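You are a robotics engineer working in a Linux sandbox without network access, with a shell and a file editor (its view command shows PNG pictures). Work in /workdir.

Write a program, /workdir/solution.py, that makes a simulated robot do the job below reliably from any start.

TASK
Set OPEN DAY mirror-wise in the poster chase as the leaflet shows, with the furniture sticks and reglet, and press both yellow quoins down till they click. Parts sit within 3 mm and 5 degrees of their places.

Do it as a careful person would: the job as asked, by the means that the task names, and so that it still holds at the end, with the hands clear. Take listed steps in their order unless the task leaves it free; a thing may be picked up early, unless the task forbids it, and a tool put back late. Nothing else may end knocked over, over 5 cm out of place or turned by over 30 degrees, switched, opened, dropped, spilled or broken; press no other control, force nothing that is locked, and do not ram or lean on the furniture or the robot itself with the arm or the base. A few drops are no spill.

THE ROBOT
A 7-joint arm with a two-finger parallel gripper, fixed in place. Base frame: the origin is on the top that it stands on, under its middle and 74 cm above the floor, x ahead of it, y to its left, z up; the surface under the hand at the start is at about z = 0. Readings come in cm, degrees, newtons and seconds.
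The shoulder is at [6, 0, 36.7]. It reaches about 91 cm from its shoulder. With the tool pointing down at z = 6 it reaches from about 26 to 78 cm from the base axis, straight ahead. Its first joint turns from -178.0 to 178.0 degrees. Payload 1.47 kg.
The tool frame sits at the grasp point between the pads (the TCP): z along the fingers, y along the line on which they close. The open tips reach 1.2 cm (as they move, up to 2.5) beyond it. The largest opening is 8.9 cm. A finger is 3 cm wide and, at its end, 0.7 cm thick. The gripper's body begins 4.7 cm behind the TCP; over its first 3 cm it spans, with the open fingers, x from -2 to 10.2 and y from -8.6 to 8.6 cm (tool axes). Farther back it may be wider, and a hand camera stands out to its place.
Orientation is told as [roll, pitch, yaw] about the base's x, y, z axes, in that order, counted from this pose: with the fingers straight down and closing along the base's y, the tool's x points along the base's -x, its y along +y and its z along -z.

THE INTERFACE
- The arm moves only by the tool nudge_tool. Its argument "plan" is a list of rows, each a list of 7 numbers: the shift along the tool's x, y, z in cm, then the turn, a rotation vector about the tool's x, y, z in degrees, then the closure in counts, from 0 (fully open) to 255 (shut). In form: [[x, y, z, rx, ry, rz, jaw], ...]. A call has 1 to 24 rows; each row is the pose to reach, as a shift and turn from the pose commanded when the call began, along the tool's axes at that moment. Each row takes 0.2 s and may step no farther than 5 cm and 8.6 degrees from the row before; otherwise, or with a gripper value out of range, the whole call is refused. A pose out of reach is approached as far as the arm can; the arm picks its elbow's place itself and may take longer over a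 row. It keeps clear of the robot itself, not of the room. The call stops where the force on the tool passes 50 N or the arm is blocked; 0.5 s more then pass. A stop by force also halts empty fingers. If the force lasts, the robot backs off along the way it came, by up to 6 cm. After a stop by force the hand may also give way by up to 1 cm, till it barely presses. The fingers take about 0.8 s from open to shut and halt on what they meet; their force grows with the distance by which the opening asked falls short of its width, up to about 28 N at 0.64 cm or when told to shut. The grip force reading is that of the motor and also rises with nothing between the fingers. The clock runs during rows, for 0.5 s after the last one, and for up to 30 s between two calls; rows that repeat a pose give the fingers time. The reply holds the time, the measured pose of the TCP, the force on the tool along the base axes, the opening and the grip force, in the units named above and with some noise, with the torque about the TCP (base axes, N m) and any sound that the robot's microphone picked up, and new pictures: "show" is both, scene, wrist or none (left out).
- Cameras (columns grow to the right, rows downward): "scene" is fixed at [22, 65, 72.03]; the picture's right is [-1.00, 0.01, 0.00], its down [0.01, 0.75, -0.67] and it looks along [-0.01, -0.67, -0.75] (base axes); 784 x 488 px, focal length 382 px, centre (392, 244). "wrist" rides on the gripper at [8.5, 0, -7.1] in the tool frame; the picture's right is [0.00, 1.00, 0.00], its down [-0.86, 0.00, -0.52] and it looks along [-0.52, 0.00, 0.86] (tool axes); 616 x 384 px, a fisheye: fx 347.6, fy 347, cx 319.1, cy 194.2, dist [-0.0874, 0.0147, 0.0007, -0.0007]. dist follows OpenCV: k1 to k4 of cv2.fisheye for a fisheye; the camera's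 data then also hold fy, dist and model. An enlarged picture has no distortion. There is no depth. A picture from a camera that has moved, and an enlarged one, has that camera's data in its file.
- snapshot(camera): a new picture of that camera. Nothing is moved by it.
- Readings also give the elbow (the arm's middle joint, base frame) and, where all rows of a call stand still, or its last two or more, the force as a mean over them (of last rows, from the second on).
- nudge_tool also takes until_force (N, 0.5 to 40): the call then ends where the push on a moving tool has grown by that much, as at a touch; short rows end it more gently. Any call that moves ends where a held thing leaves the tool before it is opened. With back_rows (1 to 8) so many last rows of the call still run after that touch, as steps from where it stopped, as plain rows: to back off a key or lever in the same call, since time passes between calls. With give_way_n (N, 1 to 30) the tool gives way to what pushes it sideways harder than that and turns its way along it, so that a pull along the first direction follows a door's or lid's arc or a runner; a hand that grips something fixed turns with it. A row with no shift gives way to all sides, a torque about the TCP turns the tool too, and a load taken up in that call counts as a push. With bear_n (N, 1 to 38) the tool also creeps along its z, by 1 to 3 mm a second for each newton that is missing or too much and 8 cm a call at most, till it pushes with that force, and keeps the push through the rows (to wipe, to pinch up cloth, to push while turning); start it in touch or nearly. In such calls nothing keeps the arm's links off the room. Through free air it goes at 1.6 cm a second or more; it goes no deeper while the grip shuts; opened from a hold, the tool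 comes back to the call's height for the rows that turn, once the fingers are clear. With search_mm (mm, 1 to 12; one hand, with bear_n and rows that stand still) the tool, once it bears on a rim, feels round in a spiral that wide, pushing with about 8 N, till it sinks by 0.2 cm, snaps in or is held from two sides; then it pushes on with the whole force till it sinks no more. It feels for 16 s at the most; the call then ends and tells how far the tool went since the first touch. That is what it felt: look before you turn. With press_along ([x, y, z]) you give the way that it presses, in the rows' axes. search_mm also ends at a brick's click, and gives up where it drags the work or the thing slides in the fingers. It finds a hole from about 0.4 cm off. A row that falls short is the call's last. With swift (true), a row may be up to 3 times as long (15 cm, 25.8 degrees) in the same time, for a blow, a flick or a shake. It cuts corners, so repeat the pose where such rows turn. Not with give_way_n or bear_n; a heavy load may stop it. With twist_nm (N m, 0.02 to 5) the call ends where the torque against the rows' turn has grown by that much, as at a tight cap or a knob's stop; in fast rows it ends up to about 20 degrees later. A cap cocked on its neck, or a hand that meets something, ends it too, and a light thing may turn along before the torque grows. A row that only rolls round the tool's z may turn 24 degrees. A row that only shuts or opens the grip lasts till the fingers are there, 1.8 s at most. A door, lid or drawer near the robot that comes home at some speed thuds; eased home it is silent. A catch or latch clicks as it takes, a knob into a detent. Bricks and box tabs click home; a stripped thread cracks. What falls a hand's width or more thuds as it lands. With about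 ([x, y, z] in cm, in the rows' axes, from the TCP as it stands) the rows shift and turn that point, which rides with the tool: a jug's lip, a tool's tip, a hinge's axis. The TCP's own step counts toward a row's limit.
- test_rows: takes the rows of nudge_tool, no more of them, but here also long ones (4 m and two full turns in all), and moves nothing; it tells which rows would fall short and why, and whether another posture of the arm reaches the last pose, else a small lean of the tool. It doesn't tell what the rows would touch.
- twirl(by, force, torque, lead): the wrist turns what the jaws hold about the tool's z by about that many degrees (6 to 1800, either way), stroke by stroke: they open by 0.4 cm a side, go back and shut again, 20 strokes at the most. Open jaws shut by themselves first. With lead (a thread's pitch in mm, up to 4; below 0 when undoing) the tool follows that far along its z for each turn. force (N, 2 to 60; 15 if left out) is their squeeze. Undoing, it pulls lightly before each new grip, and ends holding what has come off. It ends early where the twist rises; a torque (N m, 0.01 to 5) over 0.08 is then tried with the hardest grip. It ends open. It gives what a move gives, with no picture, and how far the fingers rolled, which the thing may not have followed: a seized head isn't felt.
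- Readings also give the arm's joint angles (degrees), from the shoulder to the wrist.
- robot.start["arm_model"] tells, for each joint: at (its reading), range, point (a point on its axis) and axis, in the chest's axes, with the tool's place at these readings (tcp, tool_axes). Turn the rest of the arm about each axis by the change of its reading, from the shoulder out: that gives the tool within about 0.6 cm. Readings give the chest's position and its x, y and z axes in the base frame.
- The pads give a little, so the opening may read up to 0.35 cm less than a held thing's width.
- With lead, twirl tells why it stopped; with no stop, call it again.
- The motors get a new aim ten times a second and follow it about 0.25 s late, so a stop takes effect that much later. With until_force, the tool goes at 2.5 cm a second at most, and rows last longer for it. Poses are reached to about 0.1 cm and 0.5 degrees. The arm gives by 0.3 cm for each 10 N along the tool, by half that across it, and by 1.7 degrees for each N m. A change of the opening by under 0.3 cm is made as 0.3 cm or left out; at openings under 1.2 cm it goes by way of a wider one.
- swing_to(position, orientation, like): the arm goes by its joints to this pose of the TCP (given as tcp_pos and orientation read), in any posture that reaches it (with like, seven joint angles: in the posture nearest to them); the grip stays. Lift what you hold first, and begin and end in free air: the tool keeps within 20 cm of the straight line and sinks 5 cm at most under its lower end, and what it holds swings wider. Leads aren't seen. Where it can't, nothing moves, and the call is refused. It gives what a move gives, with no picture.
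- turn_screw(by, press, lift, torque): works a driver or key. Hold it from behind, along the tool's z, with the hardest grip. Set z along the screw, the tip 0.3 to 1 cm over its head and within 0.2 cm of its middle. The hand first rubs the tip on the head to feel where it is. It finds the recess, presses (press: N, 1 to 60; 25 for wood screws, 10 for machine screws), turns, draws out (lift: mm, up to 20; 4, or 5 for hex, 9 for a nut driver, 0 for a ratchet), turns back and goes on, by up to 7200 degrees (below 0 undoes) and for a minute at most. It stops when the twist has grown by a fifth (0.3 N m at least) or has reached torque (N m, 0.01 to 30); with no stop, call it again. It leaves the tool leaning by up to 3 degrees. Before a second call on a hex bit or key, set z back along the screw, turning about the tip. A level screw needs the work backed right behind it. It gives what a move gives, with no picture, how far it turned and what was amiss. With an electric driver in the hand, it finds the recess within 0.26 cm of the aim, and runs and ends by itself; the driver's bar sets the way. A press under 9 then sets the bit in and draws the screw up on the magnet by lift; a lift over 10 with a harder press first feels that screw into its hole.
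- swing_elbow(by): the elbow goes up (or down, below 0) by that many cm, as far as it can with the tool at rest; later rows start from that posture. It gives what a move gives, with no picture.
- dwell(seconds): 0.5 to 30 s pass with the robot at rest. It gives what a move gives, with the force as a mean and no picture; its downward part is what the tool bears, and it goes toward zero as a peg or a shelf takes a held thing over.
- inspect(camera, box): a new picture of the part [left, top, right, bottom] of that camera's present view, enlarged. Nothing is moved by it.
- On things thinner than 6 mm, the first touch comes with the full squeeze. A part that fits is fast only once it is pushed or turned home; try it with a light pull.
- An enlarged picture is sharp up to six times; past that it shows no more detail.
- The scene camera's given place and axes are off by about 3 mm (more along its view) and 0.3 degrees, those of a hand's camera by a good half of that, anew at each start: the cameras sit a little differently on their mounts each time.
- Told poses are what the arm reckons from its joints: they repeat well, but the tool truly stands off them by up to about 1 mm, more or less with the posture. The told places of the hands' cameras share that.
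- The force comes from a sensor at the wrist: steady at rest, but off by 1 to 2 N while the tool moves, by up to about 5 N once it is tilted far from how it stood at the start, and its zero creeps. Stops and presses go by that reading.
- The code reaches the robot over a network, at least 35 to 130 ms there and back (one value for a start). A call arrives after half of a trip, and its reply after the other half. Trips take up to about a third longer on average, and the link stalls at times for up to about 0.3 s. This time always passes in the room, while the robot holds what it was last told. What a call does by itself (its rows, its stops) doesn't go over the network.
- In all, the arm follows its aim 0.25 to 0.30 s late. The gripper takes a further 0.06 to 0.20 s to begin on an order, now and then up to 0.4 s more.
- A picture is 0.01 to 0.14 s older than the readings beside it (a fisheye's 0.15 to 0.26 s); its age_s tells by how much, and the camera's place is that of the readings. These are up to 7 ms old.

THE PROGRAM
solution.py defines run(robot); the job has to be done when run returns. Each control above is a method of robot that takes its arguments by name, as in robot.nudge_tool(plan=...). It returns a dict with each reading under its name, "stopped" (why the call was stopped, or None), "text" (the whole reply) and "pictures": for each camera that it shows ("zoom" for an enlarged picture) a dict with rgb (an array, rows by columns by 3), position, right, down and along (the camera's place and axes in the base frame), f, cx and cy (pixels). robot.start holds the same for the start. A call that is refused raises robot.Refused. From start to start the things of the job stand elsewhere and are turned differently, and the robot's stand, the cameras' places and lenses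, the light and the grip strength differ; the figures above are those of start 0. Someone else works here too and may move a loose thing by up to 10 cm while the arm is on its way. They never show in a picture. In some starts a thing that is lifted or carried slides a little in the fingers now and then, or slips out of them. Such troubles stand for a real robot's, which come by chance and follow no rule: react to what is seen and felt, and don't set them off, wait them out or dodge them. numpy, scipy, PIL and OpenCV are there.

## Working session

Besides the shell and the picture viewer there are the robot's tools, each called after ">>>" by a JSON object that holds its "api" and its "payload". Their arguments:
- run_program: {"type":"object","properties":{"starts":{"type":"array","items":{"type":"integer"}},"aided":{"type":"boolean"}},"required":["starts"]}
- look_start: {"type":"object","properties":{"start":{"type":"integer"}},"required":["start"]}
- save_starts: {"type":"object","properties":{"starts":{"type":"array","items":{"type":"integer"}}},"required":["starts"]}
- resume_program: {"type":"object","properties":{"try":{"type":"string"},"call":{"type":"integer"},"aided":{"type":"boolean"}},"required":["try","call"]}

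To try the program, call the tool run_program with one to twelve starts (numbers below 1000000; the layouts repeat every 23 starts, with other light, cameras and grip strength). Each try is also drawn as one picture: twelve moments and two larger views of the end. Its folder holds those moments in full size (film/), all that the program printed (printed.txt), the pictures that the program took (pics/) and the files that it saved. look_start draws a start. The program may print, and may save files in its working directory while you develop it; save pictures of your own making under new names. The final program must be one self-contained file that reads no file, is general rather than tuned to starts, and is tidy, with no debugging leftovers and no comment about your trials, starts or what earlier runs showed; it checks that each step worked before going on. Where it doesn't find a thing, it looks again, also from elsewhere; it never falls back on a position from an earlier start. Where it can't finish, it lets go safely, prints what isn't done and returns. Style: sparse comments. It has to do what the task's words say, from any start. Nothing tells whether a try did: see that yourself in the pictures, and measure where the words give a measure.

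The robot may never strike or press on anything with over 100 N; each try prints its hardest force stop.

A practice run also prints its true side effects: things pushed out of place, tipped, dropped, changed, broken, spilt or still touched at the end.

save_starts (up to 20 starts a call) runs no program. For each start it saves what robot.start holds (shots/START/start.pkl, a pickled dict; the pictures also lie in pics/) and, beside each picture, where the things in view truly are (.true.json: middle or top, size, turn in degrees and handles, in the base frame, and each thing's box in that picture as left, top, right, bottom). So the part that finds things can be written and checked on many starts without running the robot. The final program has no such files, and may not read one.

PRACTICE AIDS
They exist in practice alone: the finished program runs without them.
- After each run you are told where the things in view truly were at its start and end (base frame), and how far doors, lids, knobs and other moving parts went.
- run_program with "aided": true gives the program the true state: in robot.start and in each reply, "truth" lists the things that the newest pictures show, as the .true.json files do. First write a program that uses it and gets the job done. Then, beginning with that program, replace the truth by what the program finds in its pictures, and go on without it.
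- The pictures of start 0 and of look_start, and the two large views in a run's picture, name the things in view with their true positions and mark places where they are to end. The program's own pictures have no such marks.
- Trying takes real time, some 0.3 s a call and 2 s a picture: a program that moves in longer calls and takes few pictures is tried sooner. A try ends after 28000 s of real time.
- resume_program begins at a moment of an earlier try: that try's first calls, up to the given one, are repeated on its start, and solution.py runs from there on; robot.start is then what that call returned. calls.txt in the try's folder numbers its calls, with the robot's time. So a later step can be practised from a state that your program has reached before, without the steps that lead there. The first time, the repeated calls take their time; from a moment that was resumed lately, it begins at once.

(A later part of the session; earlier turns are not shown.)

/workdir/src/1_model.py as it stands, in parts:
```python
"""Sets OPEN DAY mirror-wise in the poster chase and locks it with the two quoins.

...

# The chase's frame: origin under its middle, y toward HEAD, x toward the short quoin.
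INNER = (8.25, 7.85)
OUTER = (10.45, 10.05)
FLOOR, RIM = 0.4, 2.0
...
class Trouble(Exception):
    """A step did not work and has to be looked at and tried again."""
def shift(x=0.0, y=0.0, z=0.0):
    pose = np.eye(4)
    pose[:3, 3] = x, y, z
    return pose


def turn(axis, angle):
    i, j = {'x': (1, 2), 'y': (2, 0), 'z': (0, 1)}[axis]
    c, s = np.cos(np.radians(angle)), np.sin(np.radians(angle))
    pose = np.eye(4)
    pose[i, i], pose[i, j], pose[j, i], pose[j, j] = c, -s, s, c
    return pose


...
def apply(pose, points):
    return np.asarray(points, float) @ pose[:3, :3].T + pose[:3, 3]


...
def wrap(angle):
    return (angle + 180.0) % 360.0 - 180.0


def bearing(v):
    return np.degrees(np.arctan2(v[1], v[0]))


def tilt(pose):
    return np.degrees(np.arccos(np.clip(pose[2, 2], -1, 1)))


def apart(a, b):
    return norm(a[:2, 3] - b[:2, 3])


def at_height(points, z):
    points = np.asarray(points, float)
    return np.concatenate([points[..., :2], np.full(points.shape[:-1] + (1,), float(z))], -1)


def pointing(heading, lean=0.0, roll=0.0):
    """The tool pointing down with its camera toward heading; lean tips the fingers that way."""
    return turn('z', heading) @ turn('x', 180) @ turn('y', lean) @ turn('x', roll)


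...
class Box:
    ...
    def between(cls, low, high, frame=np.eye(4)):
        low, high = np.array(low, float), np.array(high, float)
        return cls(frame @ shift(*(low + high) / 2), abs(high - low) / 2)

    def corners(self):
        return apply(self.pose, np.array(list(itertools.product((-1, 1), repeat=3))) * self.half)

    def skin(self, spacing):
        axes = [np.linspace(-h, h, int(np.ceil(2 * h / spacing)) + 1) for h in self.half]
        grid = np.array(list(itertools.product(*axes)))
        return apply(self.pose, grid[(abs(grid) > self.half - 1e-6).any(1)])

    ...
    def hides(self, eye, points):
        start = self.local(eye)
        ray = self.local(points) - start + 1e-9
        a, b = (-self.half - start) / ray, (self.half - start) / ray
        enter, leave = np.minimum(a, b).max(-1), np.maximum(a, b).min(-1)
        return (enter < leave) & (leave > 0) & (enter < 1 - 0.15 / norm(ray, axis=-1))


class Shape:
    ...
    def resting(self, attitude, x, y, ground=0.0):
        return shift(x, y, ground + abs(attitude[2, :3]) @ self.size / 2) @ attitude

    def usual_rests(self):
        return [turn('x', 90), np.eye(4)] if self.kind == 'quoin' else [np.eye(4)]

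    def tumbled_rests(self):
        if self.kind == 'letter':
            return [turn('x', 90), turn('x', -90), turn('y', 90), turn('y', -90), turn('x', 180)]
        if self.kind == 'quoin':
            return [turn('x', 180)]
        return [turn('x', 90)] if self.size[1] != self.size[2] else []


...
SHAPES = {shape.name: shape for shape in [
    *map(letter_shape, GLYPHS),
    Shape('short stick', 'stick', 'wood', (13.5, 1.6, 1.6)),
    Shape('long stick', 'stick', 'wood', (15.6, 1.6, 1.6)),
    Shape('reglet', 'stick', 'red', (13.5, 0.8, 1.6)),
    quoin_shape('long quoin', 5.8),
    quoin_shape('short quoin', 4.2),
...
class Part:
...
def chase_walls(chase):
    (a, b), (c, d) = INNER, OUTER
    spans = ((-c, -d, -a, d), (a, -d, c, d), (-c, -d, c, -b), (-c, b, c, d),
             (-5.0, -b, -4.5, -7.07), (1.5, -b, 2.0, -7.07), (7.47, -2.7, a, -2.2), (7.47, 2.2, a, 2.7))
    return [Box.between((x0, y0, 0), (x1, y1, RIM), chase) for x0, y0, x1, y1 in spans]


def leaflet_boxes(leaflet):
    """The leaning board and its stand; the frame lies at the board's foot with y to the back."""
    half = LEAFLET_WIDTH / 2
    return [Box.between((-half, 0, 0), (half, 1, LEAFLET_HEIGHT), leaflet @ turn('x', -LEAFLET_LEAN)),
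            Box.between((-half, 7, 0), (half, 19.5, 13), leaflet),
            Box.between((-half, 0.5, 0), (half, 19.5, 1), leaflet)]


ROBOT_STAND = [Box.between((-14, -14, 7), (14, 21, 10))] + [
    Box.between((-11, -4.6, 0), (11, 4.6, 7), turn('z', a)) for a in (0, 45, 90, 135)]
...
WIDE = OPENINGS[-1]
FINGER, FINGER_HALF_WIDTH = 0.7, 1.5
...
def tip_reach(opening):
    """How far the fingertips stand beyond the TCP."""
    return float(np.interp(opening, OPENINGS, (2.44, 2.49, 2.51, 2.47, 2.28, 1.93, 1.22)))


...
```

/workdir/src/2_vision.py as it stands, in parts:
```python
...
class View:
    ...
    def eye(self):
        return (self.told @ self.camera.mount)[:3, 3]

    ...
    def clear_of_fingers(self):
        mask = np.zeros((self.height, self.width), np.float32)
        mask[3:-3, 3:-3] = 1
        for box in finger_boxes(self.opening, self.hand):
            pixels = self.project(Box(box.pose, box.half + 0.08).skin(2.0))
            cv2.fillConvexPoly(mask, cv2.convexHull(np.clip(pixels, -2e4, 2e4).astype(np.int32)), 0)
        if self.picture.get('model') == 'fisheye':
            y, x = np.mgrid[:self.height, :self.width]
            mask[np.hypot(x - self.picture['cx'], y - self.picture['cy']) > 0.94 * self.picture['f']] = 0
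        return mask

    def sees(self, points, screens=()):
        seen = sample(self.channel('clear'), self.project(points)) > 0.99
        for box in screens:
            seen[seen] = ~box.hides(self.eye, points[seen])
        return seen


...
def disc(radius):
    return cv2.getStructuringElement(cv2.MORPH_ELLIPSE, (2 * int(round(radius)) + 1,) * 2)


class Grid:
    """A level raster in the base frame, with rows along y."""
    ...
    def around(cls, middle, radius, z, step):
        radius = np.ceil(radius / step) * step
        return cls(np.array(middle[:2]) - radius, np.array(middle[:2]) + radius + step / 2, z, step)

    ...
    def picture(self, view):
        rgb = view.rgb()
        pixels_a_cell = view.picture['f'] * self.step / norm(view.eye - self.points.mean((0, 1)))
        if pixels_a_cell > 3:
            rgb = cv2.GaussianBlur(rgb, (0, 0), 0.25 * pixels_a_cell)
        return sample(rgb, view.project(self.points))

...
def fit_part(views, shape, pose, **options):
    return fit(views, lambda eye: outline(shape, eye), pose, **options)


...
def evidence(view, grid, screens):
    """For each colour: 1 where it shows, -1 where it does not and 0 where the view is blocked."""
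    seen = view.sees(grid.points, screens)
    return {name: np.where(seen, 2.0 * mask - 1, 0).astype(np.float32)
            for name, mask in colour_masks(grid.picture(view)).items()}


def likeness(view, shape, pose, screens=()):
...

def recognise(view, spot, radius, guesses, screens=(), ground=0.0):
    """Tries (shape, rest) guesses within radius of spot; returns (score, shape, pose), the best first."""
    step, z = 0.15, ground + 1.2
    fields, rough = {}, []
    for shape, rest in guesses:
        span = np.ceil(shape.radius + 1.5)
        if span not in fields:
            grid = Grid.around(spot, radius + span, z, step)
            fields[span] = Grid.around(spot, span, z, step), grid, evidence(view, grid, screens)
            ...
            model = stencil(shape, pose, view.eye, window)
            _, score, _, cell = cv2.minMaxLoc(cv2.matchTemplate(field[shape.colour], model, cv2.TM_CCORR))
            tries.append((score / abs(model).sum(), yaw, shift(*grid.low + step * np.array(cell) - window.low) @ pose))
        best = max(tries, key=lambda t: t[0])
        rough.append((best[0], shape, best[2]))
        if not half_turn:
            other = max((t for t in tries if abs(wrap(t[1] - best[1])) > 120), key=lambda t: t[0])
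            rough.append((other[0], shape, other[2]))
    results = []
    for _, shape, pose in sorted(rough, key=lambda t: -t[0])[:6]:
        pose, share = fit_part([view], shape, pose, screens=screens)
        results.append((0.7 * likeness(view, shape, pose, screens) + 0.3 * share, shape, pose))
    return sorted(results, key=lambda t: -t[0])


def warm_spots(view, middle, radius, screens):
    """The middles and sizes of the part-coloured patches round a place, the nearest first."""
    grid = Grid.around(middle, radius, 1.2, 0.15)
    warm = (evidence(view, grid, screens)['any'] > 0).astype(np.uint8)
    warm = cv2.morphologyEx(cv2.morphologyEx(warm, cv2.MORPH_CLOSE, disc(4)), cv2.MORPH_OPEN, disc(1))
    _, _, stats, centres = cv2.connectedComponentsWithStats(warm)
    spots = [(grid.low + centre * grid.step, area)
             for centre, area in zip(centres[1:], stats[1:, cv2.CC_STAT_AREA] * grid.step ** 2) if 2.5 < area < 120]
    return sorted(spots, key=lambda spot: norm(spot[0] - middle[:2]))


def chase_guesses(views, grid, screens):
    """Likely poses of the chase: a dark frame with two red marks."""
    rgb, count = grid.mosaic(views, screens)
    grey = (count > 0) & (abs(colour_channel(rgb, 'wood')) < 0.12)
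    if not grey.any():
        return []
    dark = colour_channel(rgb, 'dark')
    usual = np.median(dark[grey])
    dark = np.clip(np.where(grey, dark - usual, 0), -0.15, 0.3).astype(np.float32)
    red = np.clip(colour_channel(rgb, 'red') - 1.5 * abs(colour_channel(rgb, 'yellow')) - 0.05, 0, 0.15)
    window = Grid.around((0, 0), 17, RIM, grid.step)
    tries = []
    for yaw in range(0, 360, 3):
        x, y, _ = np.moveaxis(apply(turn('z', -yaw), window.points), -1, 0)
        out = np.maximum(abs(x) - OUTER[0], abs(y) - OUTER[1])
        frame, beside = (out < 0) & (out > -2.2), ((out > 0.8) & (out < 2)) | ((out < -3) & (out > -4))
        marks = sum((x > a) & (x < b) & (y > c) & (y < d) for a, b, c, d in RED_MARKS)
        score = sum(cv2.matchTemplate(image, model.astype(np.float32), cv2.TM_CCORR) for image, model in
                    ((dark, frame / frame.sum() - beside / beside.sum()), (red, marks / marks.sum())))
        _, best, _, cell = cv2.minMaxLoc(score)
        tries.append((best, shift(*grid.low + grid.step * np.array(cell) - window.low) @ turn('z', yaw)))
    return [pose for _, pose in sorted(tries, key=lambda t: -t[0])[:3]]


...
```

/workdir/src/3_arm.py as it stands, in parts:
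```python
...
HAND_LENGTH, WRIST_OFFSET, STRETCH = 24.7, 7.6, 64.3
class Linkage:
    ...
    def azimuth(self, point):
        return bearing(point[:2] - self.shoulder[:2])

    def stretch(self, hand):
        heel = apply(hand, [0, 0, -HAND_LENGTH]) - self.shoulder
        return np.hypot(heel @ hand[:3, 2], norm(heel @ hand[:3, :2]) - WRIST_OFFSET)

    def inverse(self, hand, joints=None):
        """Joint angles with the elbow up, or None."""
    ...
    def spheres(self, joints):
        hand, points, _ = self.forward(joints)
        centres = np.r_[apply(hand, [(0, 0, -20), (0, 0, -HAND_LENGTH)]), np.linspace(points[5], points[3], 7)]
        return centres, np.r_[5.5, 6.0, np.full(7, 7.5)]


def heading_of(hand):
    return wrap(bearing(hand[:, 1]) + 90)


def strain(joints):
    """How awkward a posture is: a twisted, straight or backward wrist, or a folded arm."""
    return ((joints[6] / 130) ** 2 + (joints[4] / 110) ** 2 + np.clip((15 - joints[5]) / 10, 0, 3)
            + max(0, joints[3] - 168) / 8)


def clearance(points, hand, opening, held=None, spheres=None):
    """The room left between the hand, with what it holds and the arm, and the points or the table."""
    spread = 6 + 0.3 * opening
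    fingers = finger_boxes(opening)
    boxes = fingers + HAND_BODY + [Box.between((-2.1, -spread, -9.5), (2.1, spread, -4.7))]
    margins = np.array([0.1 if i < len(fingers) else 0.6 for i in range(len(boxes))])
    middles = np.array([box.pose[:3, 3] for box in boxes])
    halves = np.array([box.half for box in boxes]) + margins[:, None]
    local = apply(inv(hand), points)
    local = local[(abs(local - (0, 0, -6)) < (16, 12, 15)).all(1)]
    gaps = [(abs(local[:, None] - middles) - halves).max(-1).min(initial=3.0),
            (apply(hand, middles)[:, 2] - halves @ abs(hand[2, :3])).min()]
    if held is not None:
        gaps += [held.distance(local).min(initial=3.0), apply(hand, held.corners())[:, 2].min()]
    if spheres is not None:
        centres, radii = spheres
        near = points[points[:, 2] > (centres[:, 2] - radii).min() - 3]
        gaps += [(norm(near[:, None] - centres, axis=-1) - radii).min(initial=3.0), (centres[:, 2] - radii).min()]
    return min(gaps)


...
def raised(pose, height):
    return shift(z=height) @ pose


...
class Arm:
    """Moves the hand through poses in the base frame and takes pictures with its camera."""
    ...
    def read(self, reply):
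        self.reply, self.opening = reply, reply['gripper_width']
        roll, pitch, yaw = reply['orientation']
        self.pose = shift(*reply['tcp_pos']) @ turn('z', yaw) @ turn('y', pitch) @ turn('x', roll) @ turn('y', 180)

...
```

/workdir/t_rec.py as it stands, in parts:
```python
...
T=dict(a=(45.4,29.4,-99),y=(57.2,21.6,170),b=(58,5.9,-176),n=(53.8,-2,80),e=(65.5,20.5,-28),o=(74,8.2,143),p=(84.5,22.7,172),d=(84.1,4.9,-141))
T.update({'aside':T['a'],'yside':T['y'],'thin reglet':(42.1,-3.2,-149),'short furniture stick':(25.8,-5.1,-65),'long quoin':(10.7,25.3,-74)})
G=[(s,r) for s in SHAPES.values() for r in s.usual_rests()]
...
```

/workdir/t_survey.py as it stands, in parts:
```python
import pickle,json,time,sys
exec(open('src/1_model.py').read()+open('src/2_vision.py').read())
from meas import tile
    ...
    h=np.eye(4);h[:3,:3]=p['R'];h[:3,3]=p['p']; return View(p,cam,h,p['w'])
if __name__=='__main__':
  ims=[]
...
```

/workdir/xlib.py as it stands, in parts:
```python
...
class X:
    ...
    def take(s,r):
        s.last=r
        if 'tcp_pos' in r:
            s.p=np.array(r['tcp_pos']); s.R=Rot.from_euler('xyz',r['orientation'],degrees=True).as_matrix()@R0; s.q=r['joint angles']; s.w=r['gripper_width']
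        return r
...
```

```bash
cd /workdir && python3 - <<'E'
s=open('src/3_arm.py').read()
a=s.index('def strain'); b=s.index('def clearance')
s=s[:a]+'''def strain(joints):
    """How awkward a posture is: a swung or folded elbow, a twisted or bent-back wrist."""
    return (((joints[[2, 4, 6]] / (45, 90, 120)) ** 2).sum()
            + max(0, joints[3] - 168) / 8 + max(0, -30 - joints[5]) / 20)


'''+s[b:]
open('src/3_arm.py','w').write(s)

s=open('src/2_vision.py').read()
a=s.index('def warm_spots'); b=s.index('def chase_guesses')
s=s[:a]+'''def patches(grid, mask):
    """The middles of those patches in the mask that are about as large as a part."""
    mask = cv2.morphologyEx(mask.astype(np.uint8), cv2.MORPH_CLOSE, disc(0.6 / grid.step))
    _, _, stats, centres = cv2.connectedComponentsWithStats(cv2.morphologyEx(mask, cv2.MORPH_OPEN, disc(0.17 / grid.step)))
    areas = stats[:, cv2.CC_STAT_AREA] * grid.step ** 2
    return [at_height(grid.low + centre * grid.step, grid.z)
            for centre, area in zip(centres[1:], areas[1:]) if 3 < area < 250]


'''+s[b:]
s=s.replace('''        pose, share = fit_part([view], shape, pose, screens=screens)
        results.append((0.7 * likeness(view, shape, pose, screens) + 0.3 * share, shape, pose))
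    return sorted(results, key=lambda t: -t[0])
''','''XXX''').replace('''    results = []
    for _, shape, pose in sorted(rough, key=lambda t: -t[0])[:6]:
XXX''','''    results = [judge(view, shape, pose, screens) for _, shape, pose in sorted(rough, key=lambda t: -t[0])[:6]]
    return sorted(results, key=lambda t: -t[0])
''').replace('''def recognise(view''','''def judge(view, shape, pose, screens, **options):
    pose, share = fit_part([view], shape, pose, screens=screens, **options)
    return 0.7 * likeness(view, shape, pose, screens) + 0.3 * share, shape, pose


def recognise(view''')
open('src/2_vision.py','w').write(s)

s=open('src/1_model.py').read()
s=s.replace('''    def corners(self):
        return apply(self.pose, np.array(list(itertools.product((-1, 1), repeat=3))) * self.half)
''','''    def grown(self, margin):
        return Box(self.pose, self.half + margin)

    def corners(self):
        return apply(self.pose, np.array(list(itertools.product((-1, 1), repeat=3))) * self.half)
''').replace('''        grid = np.array(list(itertools.product(*axes)))
''','''        grid = np.stack(np.meshgrid(*axes), -1).reshape(-1, 3)
''').replace('''ROBOT_STAND = [Box.between((-14, -14, 7), (14, 21, 10))] + [''','''ROBOT_STAND = [Box.between((-14, -14, 7), (14, 21, 10)), Box.between((-14, 11, 10), (-3, 21, 70))] + [''')
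open('src/1_model.py','w').write(s)
E
sed -i 's/Box(box.pose, box.half + 0.08)/box.grown(0.08)/' src/2_vision.py
cat > src/4_bench.py <<'E'
SURE = 0.66


def guesses(shapes, tumbled=False):
    return [(shape, rest) for shape in shapes for rest in (shape.tumbled_rests() if tumbled else shape.usual_rests())]


def ring(middle, radius):
    return np.array([apply(shift(*middle[:2]) @ turn('z', a), [radius, 0, 1]) for a in range(0, 360, 30)])


class Bench:
    """What is known to stand on the table."""

    def __init__(self, table, fixtures, chase):
        self.table, self.fixtures, self.chase = table, fixtures, chase
        self.loose, self.placed, self.unknown, self.last_seen = [], [], [], {}

    def parts(self, but=None):
        return [part for part in self.loose + self.placed if part is not but]

    def boxes(self, but=None):
        return self.fixtures + chase_walls(self.chase) + [part.box() for part in self.parts(but)]

    def screens(self, near, but=None):
        small = [box for box in self.boxes(but)[len(self.fixtures):] if box.distance(at_height(near, 1)) < 13]
        return [box.grown(0.5) for box in self.fixtures] + small

    def obstacles(self, but=None):
        boxes = self.boxes(but) + [Box(shift(*spot[:2], 1.2), np.array([2, 2, 1.2])) for spot in self.unknown]
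        return np.concatenate([box.skin(0.55 if box.half[2] < 1.2 and box.half.max() < 11 else 1.5) for box in boxes])

    def in_chase(self, point, margin=0.0):
        return (abs(apply(inv(self.chase), at_height(point, 0))[:2]) < np.array(INNER) + margin).all()

    def ground(self, point):
        return self.chase[2, 3] + FLOOR if self.in_chase(point) else 0.0

    def forget(self, part):
        self.last_seen[part.shape] = part.pose[:3, 3]
        if part in self.loose:
            self.loose.remove(part)

    def identify(self, view, spot, radius, shapes, but=None):
        screens, results = self.screens(spot, but), []
        for tumbled in (False, True):
            results += recognise(view, spot, radius, guesses(shapes, tumbled), screens, self.ground(spot))[:1]
            if results and results[0][0] > 0.78 and results[0][1].kind != 'quoin':
                break
        score, shape, pose = max(results, key=lambda t: t[0], default=(0, None, None))
        return Part(shape, pose) if score > SURE else None

    def observe(self, view, middle, radius, hidden=()):
        """Brings the loose parts round a place up to date from a picture."""
        for part in list(self.loose):
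            screens = self.screens(part.pose[:3, 3], part) + list(hidden)
            top = at_height(part.box().skin(1.5), part.box().corners()[:, 2].max())
            if view.sees(top, screens).mean() > 0.75 and judge(view, part.shape, part.pose, screens)[0] < 0.5:
                self.forget(part)
        grid = Grid.around(middle, radius, 0.0, 0.15)
        self.unknown = [spot for spot in self.unknown
                        if norm(spot[:2] - middle[:2]) > radius or not view.sees(spot[None], hidden)[0]]
        warm = (evidence(view, grid, [])['any'] > 0) & (self.table.margin(grid.points) > 0.5)
        for _ in range(3):
            for box in [box.grown(1.2) for box in self.fixtures] + self.boxes() + list(hidden):
                warm[warm] = ~box.grown(0.4).hides(view.eye, grid.points[warm])
            count, unknown = len(self.loose), []
            for spot in patches(grid, warm):
                spot += (view.eye - spot) / view.eye[2]
                part = None if hidden else self.identify(view, spot, 3.5, SHAPES.values())
                if part and all(other.box().distance(part.pose[:3, 3]) > 0.2 for other in self.parts()):
                    self.loose.append(part)
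                else:
                    unknown.append(spot)
            if len(self.loose) == count:
                break
        self.unknown += unknown

    def free_spots(self, part):
        """Open places within easy reach to set a part down on, the best first."""
        spots = Grid((0, -70), (75, 70), 1.0, 2.0).points.reshape(-1, 3)
        distance = norm(spots[:, :2] - (6, 0), axis=1)
        boxes = self.boxes(part) + [Box(self.chase, np.array([*OUTER, RIM]))]
        room = np.min([box.distance(at_height(spots, np.clip(box.pose[2, 3], 1, 8))) for box in boxes]
                      + [box.distance(spots) - 3 for box in self.fixtures]
                      + [norm(spots - spot, axis=1) - 3 for spot in self.unknown] + [self.table.margin(spots) - 1], 0)
        cost = (abs(distance - 43) / 8 - np.minimum(room, part.shape.radius + 4)
                + norm(spots - part.pose[:3, 3], axis=1) / 25)
        chosen = []
        for i in np.argsort(cost):
            if room[i] > 2.5 and 24 < distance[i] < 66 and all(norm(spots[i] - spot) > 3.9 for spot in chosen):
                chosen.append(spots[i])
        return chosen[:16]


@dataclass(eq=False)
class Slot:
    """A place in the forme. Its part is lowered short of it by gap and then pushed home along the slot's y."""
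    title: str
    name: str
    x: float
    y: float
    yaw: float = 0.0
    gap: float = 1.05
    depth: float = 1.3

    @property
    def shape(self):
        return SHAPES[self.name]

    @property
    def narrow(self):
        return self.shape.kind == 'stick' and self.gap < 1

    def pose(self, chase):
        return chase @ shift(self.x, self.y, FLOOR + self.shape.size[2] / 2) @ turn('z', self.yaw)


FORME = [
    Slot('head stick', 'short stick', -1.5, 7.05, gap=1.85, depth=1.2),
    Slot('letter N', 'N', -6.45, 3.7), Slot('letter E', 'E', -3.2, 3.7),
    Slot('letter P', 'P', -0.15, 3.7), Slot('letter O', 'O', 3.3, 3.7),
    Slot('reglet', 'reglet', -1.5, 0.75, gap=1.85, depth=1.2),
    Slot('letter Y', 'Y', -6.0, -2.2), Slot('letter A', 'A', -1.4, -2.2), Slot('letter D', 'D', 3.05, -2.2),
    Slot('foot stick', 'short stick', -1.5, -5.55, gap=0.36, depth=0.5),
    Slot('side stick', 'long stick', 6.05, 0.0, 90, gap=0.31, depth=0.5),
    Slot('long quoin', 'long quoin', -1.5, -7.12, gap=0.0, depth=0.6),
    Slot('short quoin', 'short quoin', 7.56, 0.0, 90, gap=0.0, depth=0.6),
]


@dataclass
class Transfer:
    """Take the part with the hand at pick, and bring it to target."""
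    pick: np.ndarray
    opening: float
    width: float
    target: np.ndarray = None
    cost: float = 0.0


def resting_frame(pose):
    """The part's frame with its axes swapped so that z is the one nearest to upward."""
    swaps = [np.eye(4), turn('x', 180)] + [turn(axis, angle) for axis in 'xy' for angle in (90, -90)]
    return min((pose @ swap for swap in swaps), key=tilt)


def hover_over(hand):
    return raised(hand, 3.5) @ shift(1.5, 0, -5.5)


class Planner:
    """Chooses how to take one part and where to put it."""

    def __init__(self, arm, bench, part, slot):
        self.links, self.bench, self.part, self.shape, self.slot = arm.links, bench, part, part.shape, slot
        self.points = bench.obstacles(part)

    def effort(self, hand, opening, held=None):
        joints = self.links.inverse(hand)
        if joints is None or clearance(self.points, hand, opening, held, self.links.spheres(joints)) < 0:
            return np.inf
        return strain(joints)

    def approach(self, pose, hand, width, cost=0.0):
        """The transfer that starts with this grasp of the part lying at pose, if the hand can get there."""
        if self.links.stretch(hand) > STRETCH:
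            return None
        own = Box(pose, self.shape.size / 2).skin(0.5)
        near = self.points[norm(self.points - hand[:3, 3], axis=1) < 24]
        if clearance(near, hand, width) < 0:
            return None
        for extra, penalty in ((1.8, 0), (2.8, 0.1), (1.1, 0.3), (0.7, 0.8)):
            opening = min(width + extra, WIDE)
            if clearance(np.r_[near, own], hand, opening) > 0:
                cost += penalty + self.effort(hand, opening)
                if cost < np.inf and all(self.effort(way, opening) < np.inf for way in (raised(hand, 4), hover_over(hand))):
                    return Transfer(hand, opening, width, cost=cost)
                break
        return None

    def final(self, pose):
        """The transfer from pose straight into the chase, if there is one."""
        length, width, height = self.shape.size
        offset = max(0.0, 1.85 - length / 2)
        options = []
        for heading in (0, 180) if tilt(pose) < 3 else ():
            grasp = shift(offset, 0, height / 2 - self.slot.depth + tip_reach(width)) @ pointing(heading)
            cost = self.effort(raised(self.slot.pose(self.bench.chase), 3.5) @ grasp, width)
            options += [self.approach(pose, pose @ alike @ grasp, width, cost)
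                        for alike in self.shape.alike if tilt(alike) < 1]
        return min(filter(None, options), key=lambda transfer: transfer.cost, default=None)

    def grasps(self, pose, leans, skews=((0, 0),)):
        """The feasible grasps of the part at pose, the plainest first. A skew is a roll and a yaw."""
        options = []
        for heading in (0, 90, 180, 270):
            frame = resting_frame(pose) @ turn('z', heading)
            length, width, height = abs(frame[:3, :3].T @ pose[:3, :3]) @ self.shape.size
            away = abs(wrap(bearing(frame[:, 0]) - self.links.azimuth(frame[:, 3])))
            offsets = (0, -2.5, 2.5, -5, 5) if length > 10 else (0, -1, 1) if length > 2.5 else (0,)
            for lean, (roll, yaw), offset in itertools.product(leans, skews, offsets if width < 7 else ()):
                attitude = pointing(yaw, 0, roll) @ turn('y', lean)
                droop = abs(attitude[2, :2]) @ (FINGER_HALF_WIDTH + 0.1, width / 2 + 1.7)
                tips = max(0.22 + droop, height - 1.5)
                if tips - 1.3 * abs(attitude[2, 0]) + width / 2 * abs(attitude[2, 1]) < height + 0.15 * (width < 2):
                    hand = frame @ shift(offset, 0, tips - height / 2) @ attitude @ shift(z=-tip_reach(width))
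                    cost = abs(lean) / 35 + abs(roll) / 8 + abs(yaw) / 8 + abs(offset) / length * 3 + (away / 110) ** 2
                    options.append((cost, hand, width))
        for cost, hand, width in sorted(options, key=lambda option: option[0]):
            transfer = self.approach(pose, hand, width, cost)
            if transfer:
                yield transfer

    def rightings(self, pose):
        """Grasps with which a quarter turn of the hand brings the part nearer to upright, each with the result."""
        for transfer in self.grasps(pose, (55, 60, 50, -35, -30)):
            for angle in (90, -90):
                hand = transfer.pick @ turn('y', angle)
                result = hand @ inv(transfer.pick) @ pose
                if hand[2, 2] < -0.4 and tilt(result) < tilt(pose) - 45:
                    yield transfer, result

    def prospect(self, pose):
        """The cost of the next step, were the part lying at pose."""
        transfer = self.final(pose) if tilt(pose) < 45 else next(self.rightings(pose), [None])[0]
        return transfer.cost if transfer else np.inf

    def destination(self, grasp, width, attitude, any_use=False):
        """A pose on the table, as level as attitude allows, that this grasp can reach and the job can go on from."""
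        attitude = inv(resting_frame(attitude)) @ attitude
        best = np.inf, None
        for count, spot in enumerate(self.bench.free_spots(self.part)):
            for yaw in range(0, 360, 30):
                pose = self.shape.resting(turn('z', yaw + self.links.azimuth(spot)) @ attitude, *spot[:2])
                box = Box(pose, self.shape.size / 2)
                if box.distance(self.points).min() < 1.5 or self.bench.table.margin(box.corners()).min() < 2.5:
                    continue
                transfer = self.approach(pose, pose @ grasp, width, 0.3 * count)
                if transfer and transfer.cost < best[0]:
                    cost = transfer.cost + (0 if any_use else self.prospect(pose))
                    best = min(best, (cost, pose), key=lambda option: option[0])
            if best[0] < 2.5 + 0.7 * count:
                break
        return best[1]

    def interim(self):
        """A transfer to a place on the table where the part stands upright or is easier to take."""
        pose = self.part.pose
        skews = [(0, 0)] + [(sign * roll, 0) for roll in (10, 18, 26) for sign in (-1, 1)] + [(0, 15), (0, -15)]
        moves = ((transfer, pose) for transfer in self.grasps(pose, (0, 15, -15, 30, -30, 40, 50, 57), skews))
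        for transfer, attitude in itertools.chain(itertools.islice(self.rightings(pose) if tilt(pose) > 45 else (), 3),
                                                  itertools.islice(moves, 10)):
            transfer.target = self.destination(inv(pose) @ transfer.pick, transfer.width, attitude)
            if transfer.target is not None:
                return transfer
        raise Trouble(f'there is no way to take the {self.slot.title}')


E
cat > t_plan.py <<'E'
import pickle,time,json,glob,sys
exec(''.join(open(f).read() for f in sorted(glob.glob('/workdir/src/[1-4]_*.py'))))
np.set_printoptions(suppress=True,precision=0,linewidth=170)
def truth(s):
    T={}
    for f in glob.glob(f'/workdir/shots/{s}/pics/*.true.json'):
        d=json.load(open(f)); d=d if isinstance(d,list) else d['things']
        for t in d: T[t['name'],tuple(t['centre'])]=t
    return list(T.values())
def part_of(t):
    n=t['name']; c=t['centre']
    if n.startswith('letter'): sh=SHAPES[n.split()[1].upper()]
    elif 'stick' in n: sh=SHAPES[n.replace('furniture ','')]
    elif 'reglet' in n: sh=SHAPES['reglet']
    elif 'quoin' in n: sh=SHAPES[n]
    else: return None
    return Part(sh,sh.resting(turn('z',t['yaw']+(90 if n=='short quoin' else 0))@sh.usual_rests()[0],*c[:2]))
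class Tab:
    def __init__(s,pts): s.h=ConvexHull(pts)
    def margin(s,p): return 7-(np.asarray(p)[...,:2]@s.h.equations[:,:2].T+s.h.equations[:,2]).max(-1)
def desc(h):
    hd=heading_of(h); r=inv(pointing(hd))[:3,:3]@h[:3,:3]
    return f'({h[0,3]:.0f},{h[1,3]:.0f}) h{hd:.0f} l{np.degrees(np.arctan2(r[0,2],r[0,0])):.0f} r{np.degrees(np.arcsin(h[2,1])):.0f}'
if __name__=='__main__':
  for s in map(int,sys.argv[1:]):
    class R: start=pickle.load(open(f'/workdir/shots/{s}/start.pkl','rb'))
    arm=Arm(R); T=truth(s); g=lambda n:[t for t in T if t['name']==n]
    if not g('poster chase'): continue
    c=g('poster chase')[0]; chase=shift(*c['centre'][:2])@turn('z',c['yaw']); fx=list(ROBOT_STAND)
    for t in g('leaflet'):
        L=min((shift(*t['centre'][:2])@turn('z',t['yaw']+a)@shift(0,-9.65) for a in (0,180)),key=lambda L:apart(L,chase)); fx+=leaflet_boxes(L)
    B=Bench(Tab(np.array([t['centre'][:2] for t in T]+[(0,0)])),fx,chase); B.loose=list(filter(None,map(part_of,T)))
    print('START',s,len(B.loose))
    for slot in FORME:
        ps=[p for p in B.loose if p.shape is slot.shape]
        if not ps: continue
        p=ps[0]; t=time.time(); out=''
        try:
          for k in range(4):
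            P=Planner(arm,B,p,slot); f=P.final(p.pose)
            if f: break
            f=P.interim(); out+=f' | {desc(f.pick)} -> {desc(f.target@inv(p.pose)@f.pick)}'; p.pose=f.target
        except Trouble as e: out+=f' FAIL {p.pose[:2,3]} {bearing(p.pose[:,0]):.0f}'
        if out and (slot.shape.kind!='quoin' or 'FAIL' in out or len(sys.argv)<6): print('  ',slot.title,out,'%.1fs'%(time.time()-t))
        B.loose.remove(p); p.pose=slot.pose(chase); B.placed.append(p)
E
(python3 t_plan.py 0 1 2 3 4 5 6 7 8 9 10 > /tmp/a.txt 2>&1 &) ; python3 t_plan.py 11 12 13 14 15 16 17 18 19 20 22 > /tmp/b.txt 2>&1; sleep 20; cat /tmp/a.txt /tmp/b.txt
```

```text
START 0 14
   letter E  | (81,3) h-3 l15 r0 -> (47,4) h5 l15 r0 0.4s
   letter O  | (82,18) h55 l30 r0 -> (47,4) h5 l30 r0 0.6s
   reglet  | (21,9) h10 l-15 r0 -> (29,10) h24 l-15 r0 0.5s
START 1 13
   letter O  | (77,10) h43 l15 r0 -> (45,-0) h0 l15 r0 0.4s
   reglet  | (23,3) h-23 l-15 r0 -> (69,10) h-21 l-15 r0 0.4s
   letter Y  | (85,8) h-1 l30 r0 -> (47,1) h-120 l30 r0 0.4s
START 2 14
   head stick  | (21,11) h13 l-15 r0 -> (32,-39) h-56 l-15 r0 0.3s
   letter E  | (73,-42) h-36 l30 r0 -> (29,-37) h-58 l30 r0 0.3s
   reglet  | (12,-19) h-62 l-15 r0 -> (32,-39) h-56 l-15 r0 0.4s
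   letter A  | (43,-57) h-55 l-0 r0 -> (30,-38) h32 l0 r0 0.4s
   letter D  | (24,-30) h-56 l0 r0 -> (30,-36) h-146 l-0 r0 0.4s
   foot stick  | (26,-2) h22 l-15 r0 -> (60,-31) h-59 l-15 r0 0.3s
   side stick  | (19,-12) h-51 l-15 r0 -> (60,-33) h-61 l-15 r0 0.5s
START 3 14
   head stick  | (26,-5) h-55 l-15 r0 -> (25,24) h23 l-15 r0 0.2s
   letter E  | (84,-12) h34 l40 r0 -> (65,-13) h-43 l40 r0 0.2s
   side stick  | (21,5) h1 l-15 r0 -> (68,16) h-46 l-15 r0 0.5s
START 4 14
   letter E  | (77,14) h30 l15 r0 -> (47,-6) h-8 l15 r0 0.3s
   letter P  | (69,14) h-4 l-0 r0 -> (48,-6) h82 l-0 r0 0.4s
   reglet  | (25,-6) h-1 l-15 r0 -> (49,-6) h-8 l-15 r0 0.4s
   letter Y  | (79,-12) h10 l15 r0 -> (47,-6) h-8 l15 r0 0.3s
   letter D  | (82,4) h46 l30 r0 -> (47,-6) h-8 l30 r0 0.4s
   side stick  | (22,3) h25 l-15 r0 -> (51,-6) h-8 l-15 r0 0.5s
START 5 15
   head stick  | (82,-10) h-16 l30 r0 -> (47,-10) h-13 l30 r0 0.1s
   letter P  | (25,-2) h-4 l-15 r0 -> (30,4) h39 l-15 r0 0.3s
START 6 14
   letter P  | (86,13) h17 l30 r0 -> (65,16) h15 l30 r0 0.3s
   letter A  | (78,5) h-8 l15 r0 -> (65,-4) h26 l15 r0 0.3s
   foot stick  | (23,11) h55 l-15 r0 -> (68,20) h-42 l-15 r0 0.5s
   side stick  | (16,28) h2 l-15 r0 -> (69,17) h-72 l-15 r0 0.4s
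START 7 14
   head stick  | (20,17) h53 l-15 r0 -> (23,22) h24 l-15 r0 0.3s
   letter P  | (83,23) h-8 l40 r0 -> (53,-4) h-5 l40 r0 0.3s
   letter D  | (83,4) h39 l30 r0 -> (49,-4) h-5 l30 r0 0.3s
   foot stick  | (27,-7) h-65 l-0 r0 -> (64,21) h20 l0 r0 0.4s
   side stick  | (20,-1) h-92 l-0 r18 -> (64,21) h19 l0 r18 0.7s
START 8 14
   letter P  | (20,2) h19 l-30 r0 -> (43,-16) h-24 l-30 r0 0.5s
   letter O  | (27,-7) h-47 l0 r0 -> (42,-16) h-84 l0 r0 0.7s
START 9 14
   reglet  | (22,14) h6 l-15 r0 -> (45,24) h32 l-15 r0 0.7s
   letter D  | (85,11) h50 l40 r0 -> (42,26) h-86 l40 r0 0.4s
START 10 14
   letter P  | (84,14) h-19 l40 r0 -> (51,3) h-117 l40 r0 0.4s
   side stick  | (20,8) h88 l-0 r-18 -> (27,32) h58 l-0 r-18 0.5s
START 11 15
   letter P  | (75,22) h46 l15 r0 -> (47,6) h8 l15 r0 0.4s
   reglet  | (14,25) h0 l-30 r0 -> (49,6) h8 l-30 r0 0.5s
   foot stick  | (22,15) h-11 l-15 r0 -> (49,6) h8 l-15 r0 0.4s
START 12 14
   letter P  | (77,20) h55 l15 r0 -> (66,3) h-88 l15 r0 0.5s
   letter O  | (86,1) h37 l40 r0 -> (64,2) h2 l40 r0 0.3s
   letter Y  | (77,-1) h17 l15 r0 -> (45,2) h3 l15 r0 0.4s
   side stick  | (21,11) h-2 l-15 r0 -> (29,32) h26 l-15 r0 0.2s
START 13 13
   head stick  | (20,-11) h-16 l-15 r0 -> (12,-31) h-79 l-15 r0 0.3s
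   letter P  | (50,-50) h-36 l0 r0 -> (46,-46) h-139 l-0 r0 0.4s
   letter O  | (56,-63) h-95 l57 r0 -> (45,-47) h41 l57 r0 0.2s
   reglet  | (19,2) h-35 l-30 r0 -> (49,-49) h40 l-30 r0 0.3s
START 14 13
   letter P  | (76,36) h-5 l30 r0 -> (47,2) h3 l30 r0 0.3s
   letter O  | (83,6) h-28 l30 r0 -> (47,2) h3 l30 r0 0.4s
   letter Y  | (70,35) h-6 l15 r0 -> (30,32) h53 l15 r0 0.4s
START 15 14
   head stick  | (62,-55) h-60 l30 r0 -> (43,-13) h-141 l30 r0 0.2s
   letter E  | (34,1) h-11 l-0 r0 -> (32,8) h107 l-0 r0 0.3s
   letter O  | (20,-6) h-1 l-30 r0 -> (23,-28) h-0 l-30 r0 0.5s
   letter A  | (22,-15) h-12 l-0 r0 -> (22,-28) h-90 l-0 r0 0.3s
   letter D  | (15,-20) h-75 l-15 r0 -> (22,-29) h-120 l-15 r0 0.4s
   side stick  | (67,-44) h-104 l15 r-10 -> (21,-24) h-56 l15 r-10 0.4s
START 16 13
   letter P  | (77,-41) h-73 l50 r-10 -> (37,-29) h49 l50 r-10 0.3s
   letter O  | (61,-51) h-17 l15 r0 -> (38,-30) h-43 l15 r0 0.4s
   reglet  | (27,-1) h-44 l-15 r0 -> (41,6) h10 l-15 r0 0.5s
   foot stick  | (24,12) h-26 l-15 r0 -> (37,4) h8 l-15 r0 0.5s
   side stick  | (21,-11) h53 l-30 r0 -> (33,2) h4 l-30 r0 0.4s
START 17 14
   letter E  | (56,64) h30 l40 r0 -> (45,45) h49 l40 r0 0.3s
   reglet  | (19,11) h45 l-30 r0 -> (13,32) h104 l-30 r0 0.2s
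   letter A  | (30,49) h59 l0 r0 -> (34,54) h153 l0 r0 0.3s
   letter D  | (73,39) h7 l30 r0 -> (43,47) h52 l30 r0 0.3s
START 18 14
   letter E  | (87,-3) h3 l30 r0 -> (53,-4) h-5 l30 r0 0.2s
   letter P  | (69,7) h-9 l-0 r0 -> (54,-4) h-95 l-0 r0 0.4s
   reglet  | (16,23) h-4 l-30 r0 -> (27,15) h35 l-30 r0 0.4s
   letter A  | (63,16) h1 l-0 r0 -> (66,12) h-79 l0 r0 0.4s
   foot stick  | (22,2) h-7 l-30 r0 -> (27,15) h35 l-30 r0 0.5s
   side stick  | (25,-3) h10 l-15 r0 -> (70,15) h72 l-15 r0 0.5s
START 19 15
   reglet  | (20,16) h58 l-30 r0 -> (28,27) h51 l-30 r0 0.3s
   letter A  | (80,9) h30 l15 r0 -> (62,16) h46 l15 r0 0.4s
   side stick  | (14,24) h1 l-30 r0 -> (28,27) h51 l-30 r0 0.3s
START 20 14
   head stick  FAIL [17. 13.] 62 1.7s
   letter E  | (88,1) h39 l40 r10 -> (69,10) h9 l40 r10 0.2s
   letter O  | (84,-7) h27 l30 r0 -> (59,-8) h-8 l30 r0 0.3s
   side stick  | (23,-7) h-70 l-15 r0 -> (27,14) h35 l-15 r0 0.4s
START 22 14
   letter P  | (79,20) h46 l15 r0 -> (30,34) h55 l15 r0 0.4s
   letter O  | (86,6) h12 l30 r0 -> (29,33) h55 l30 r0 0.3s
   letter A  | (70,30) h21 l15 r0 -> (30,34) h55 l15 r0 0.4s
   side stick  | (24,10) h0 l-15 r0 -> (66,27) h83 l-15 r0 0.4s
```

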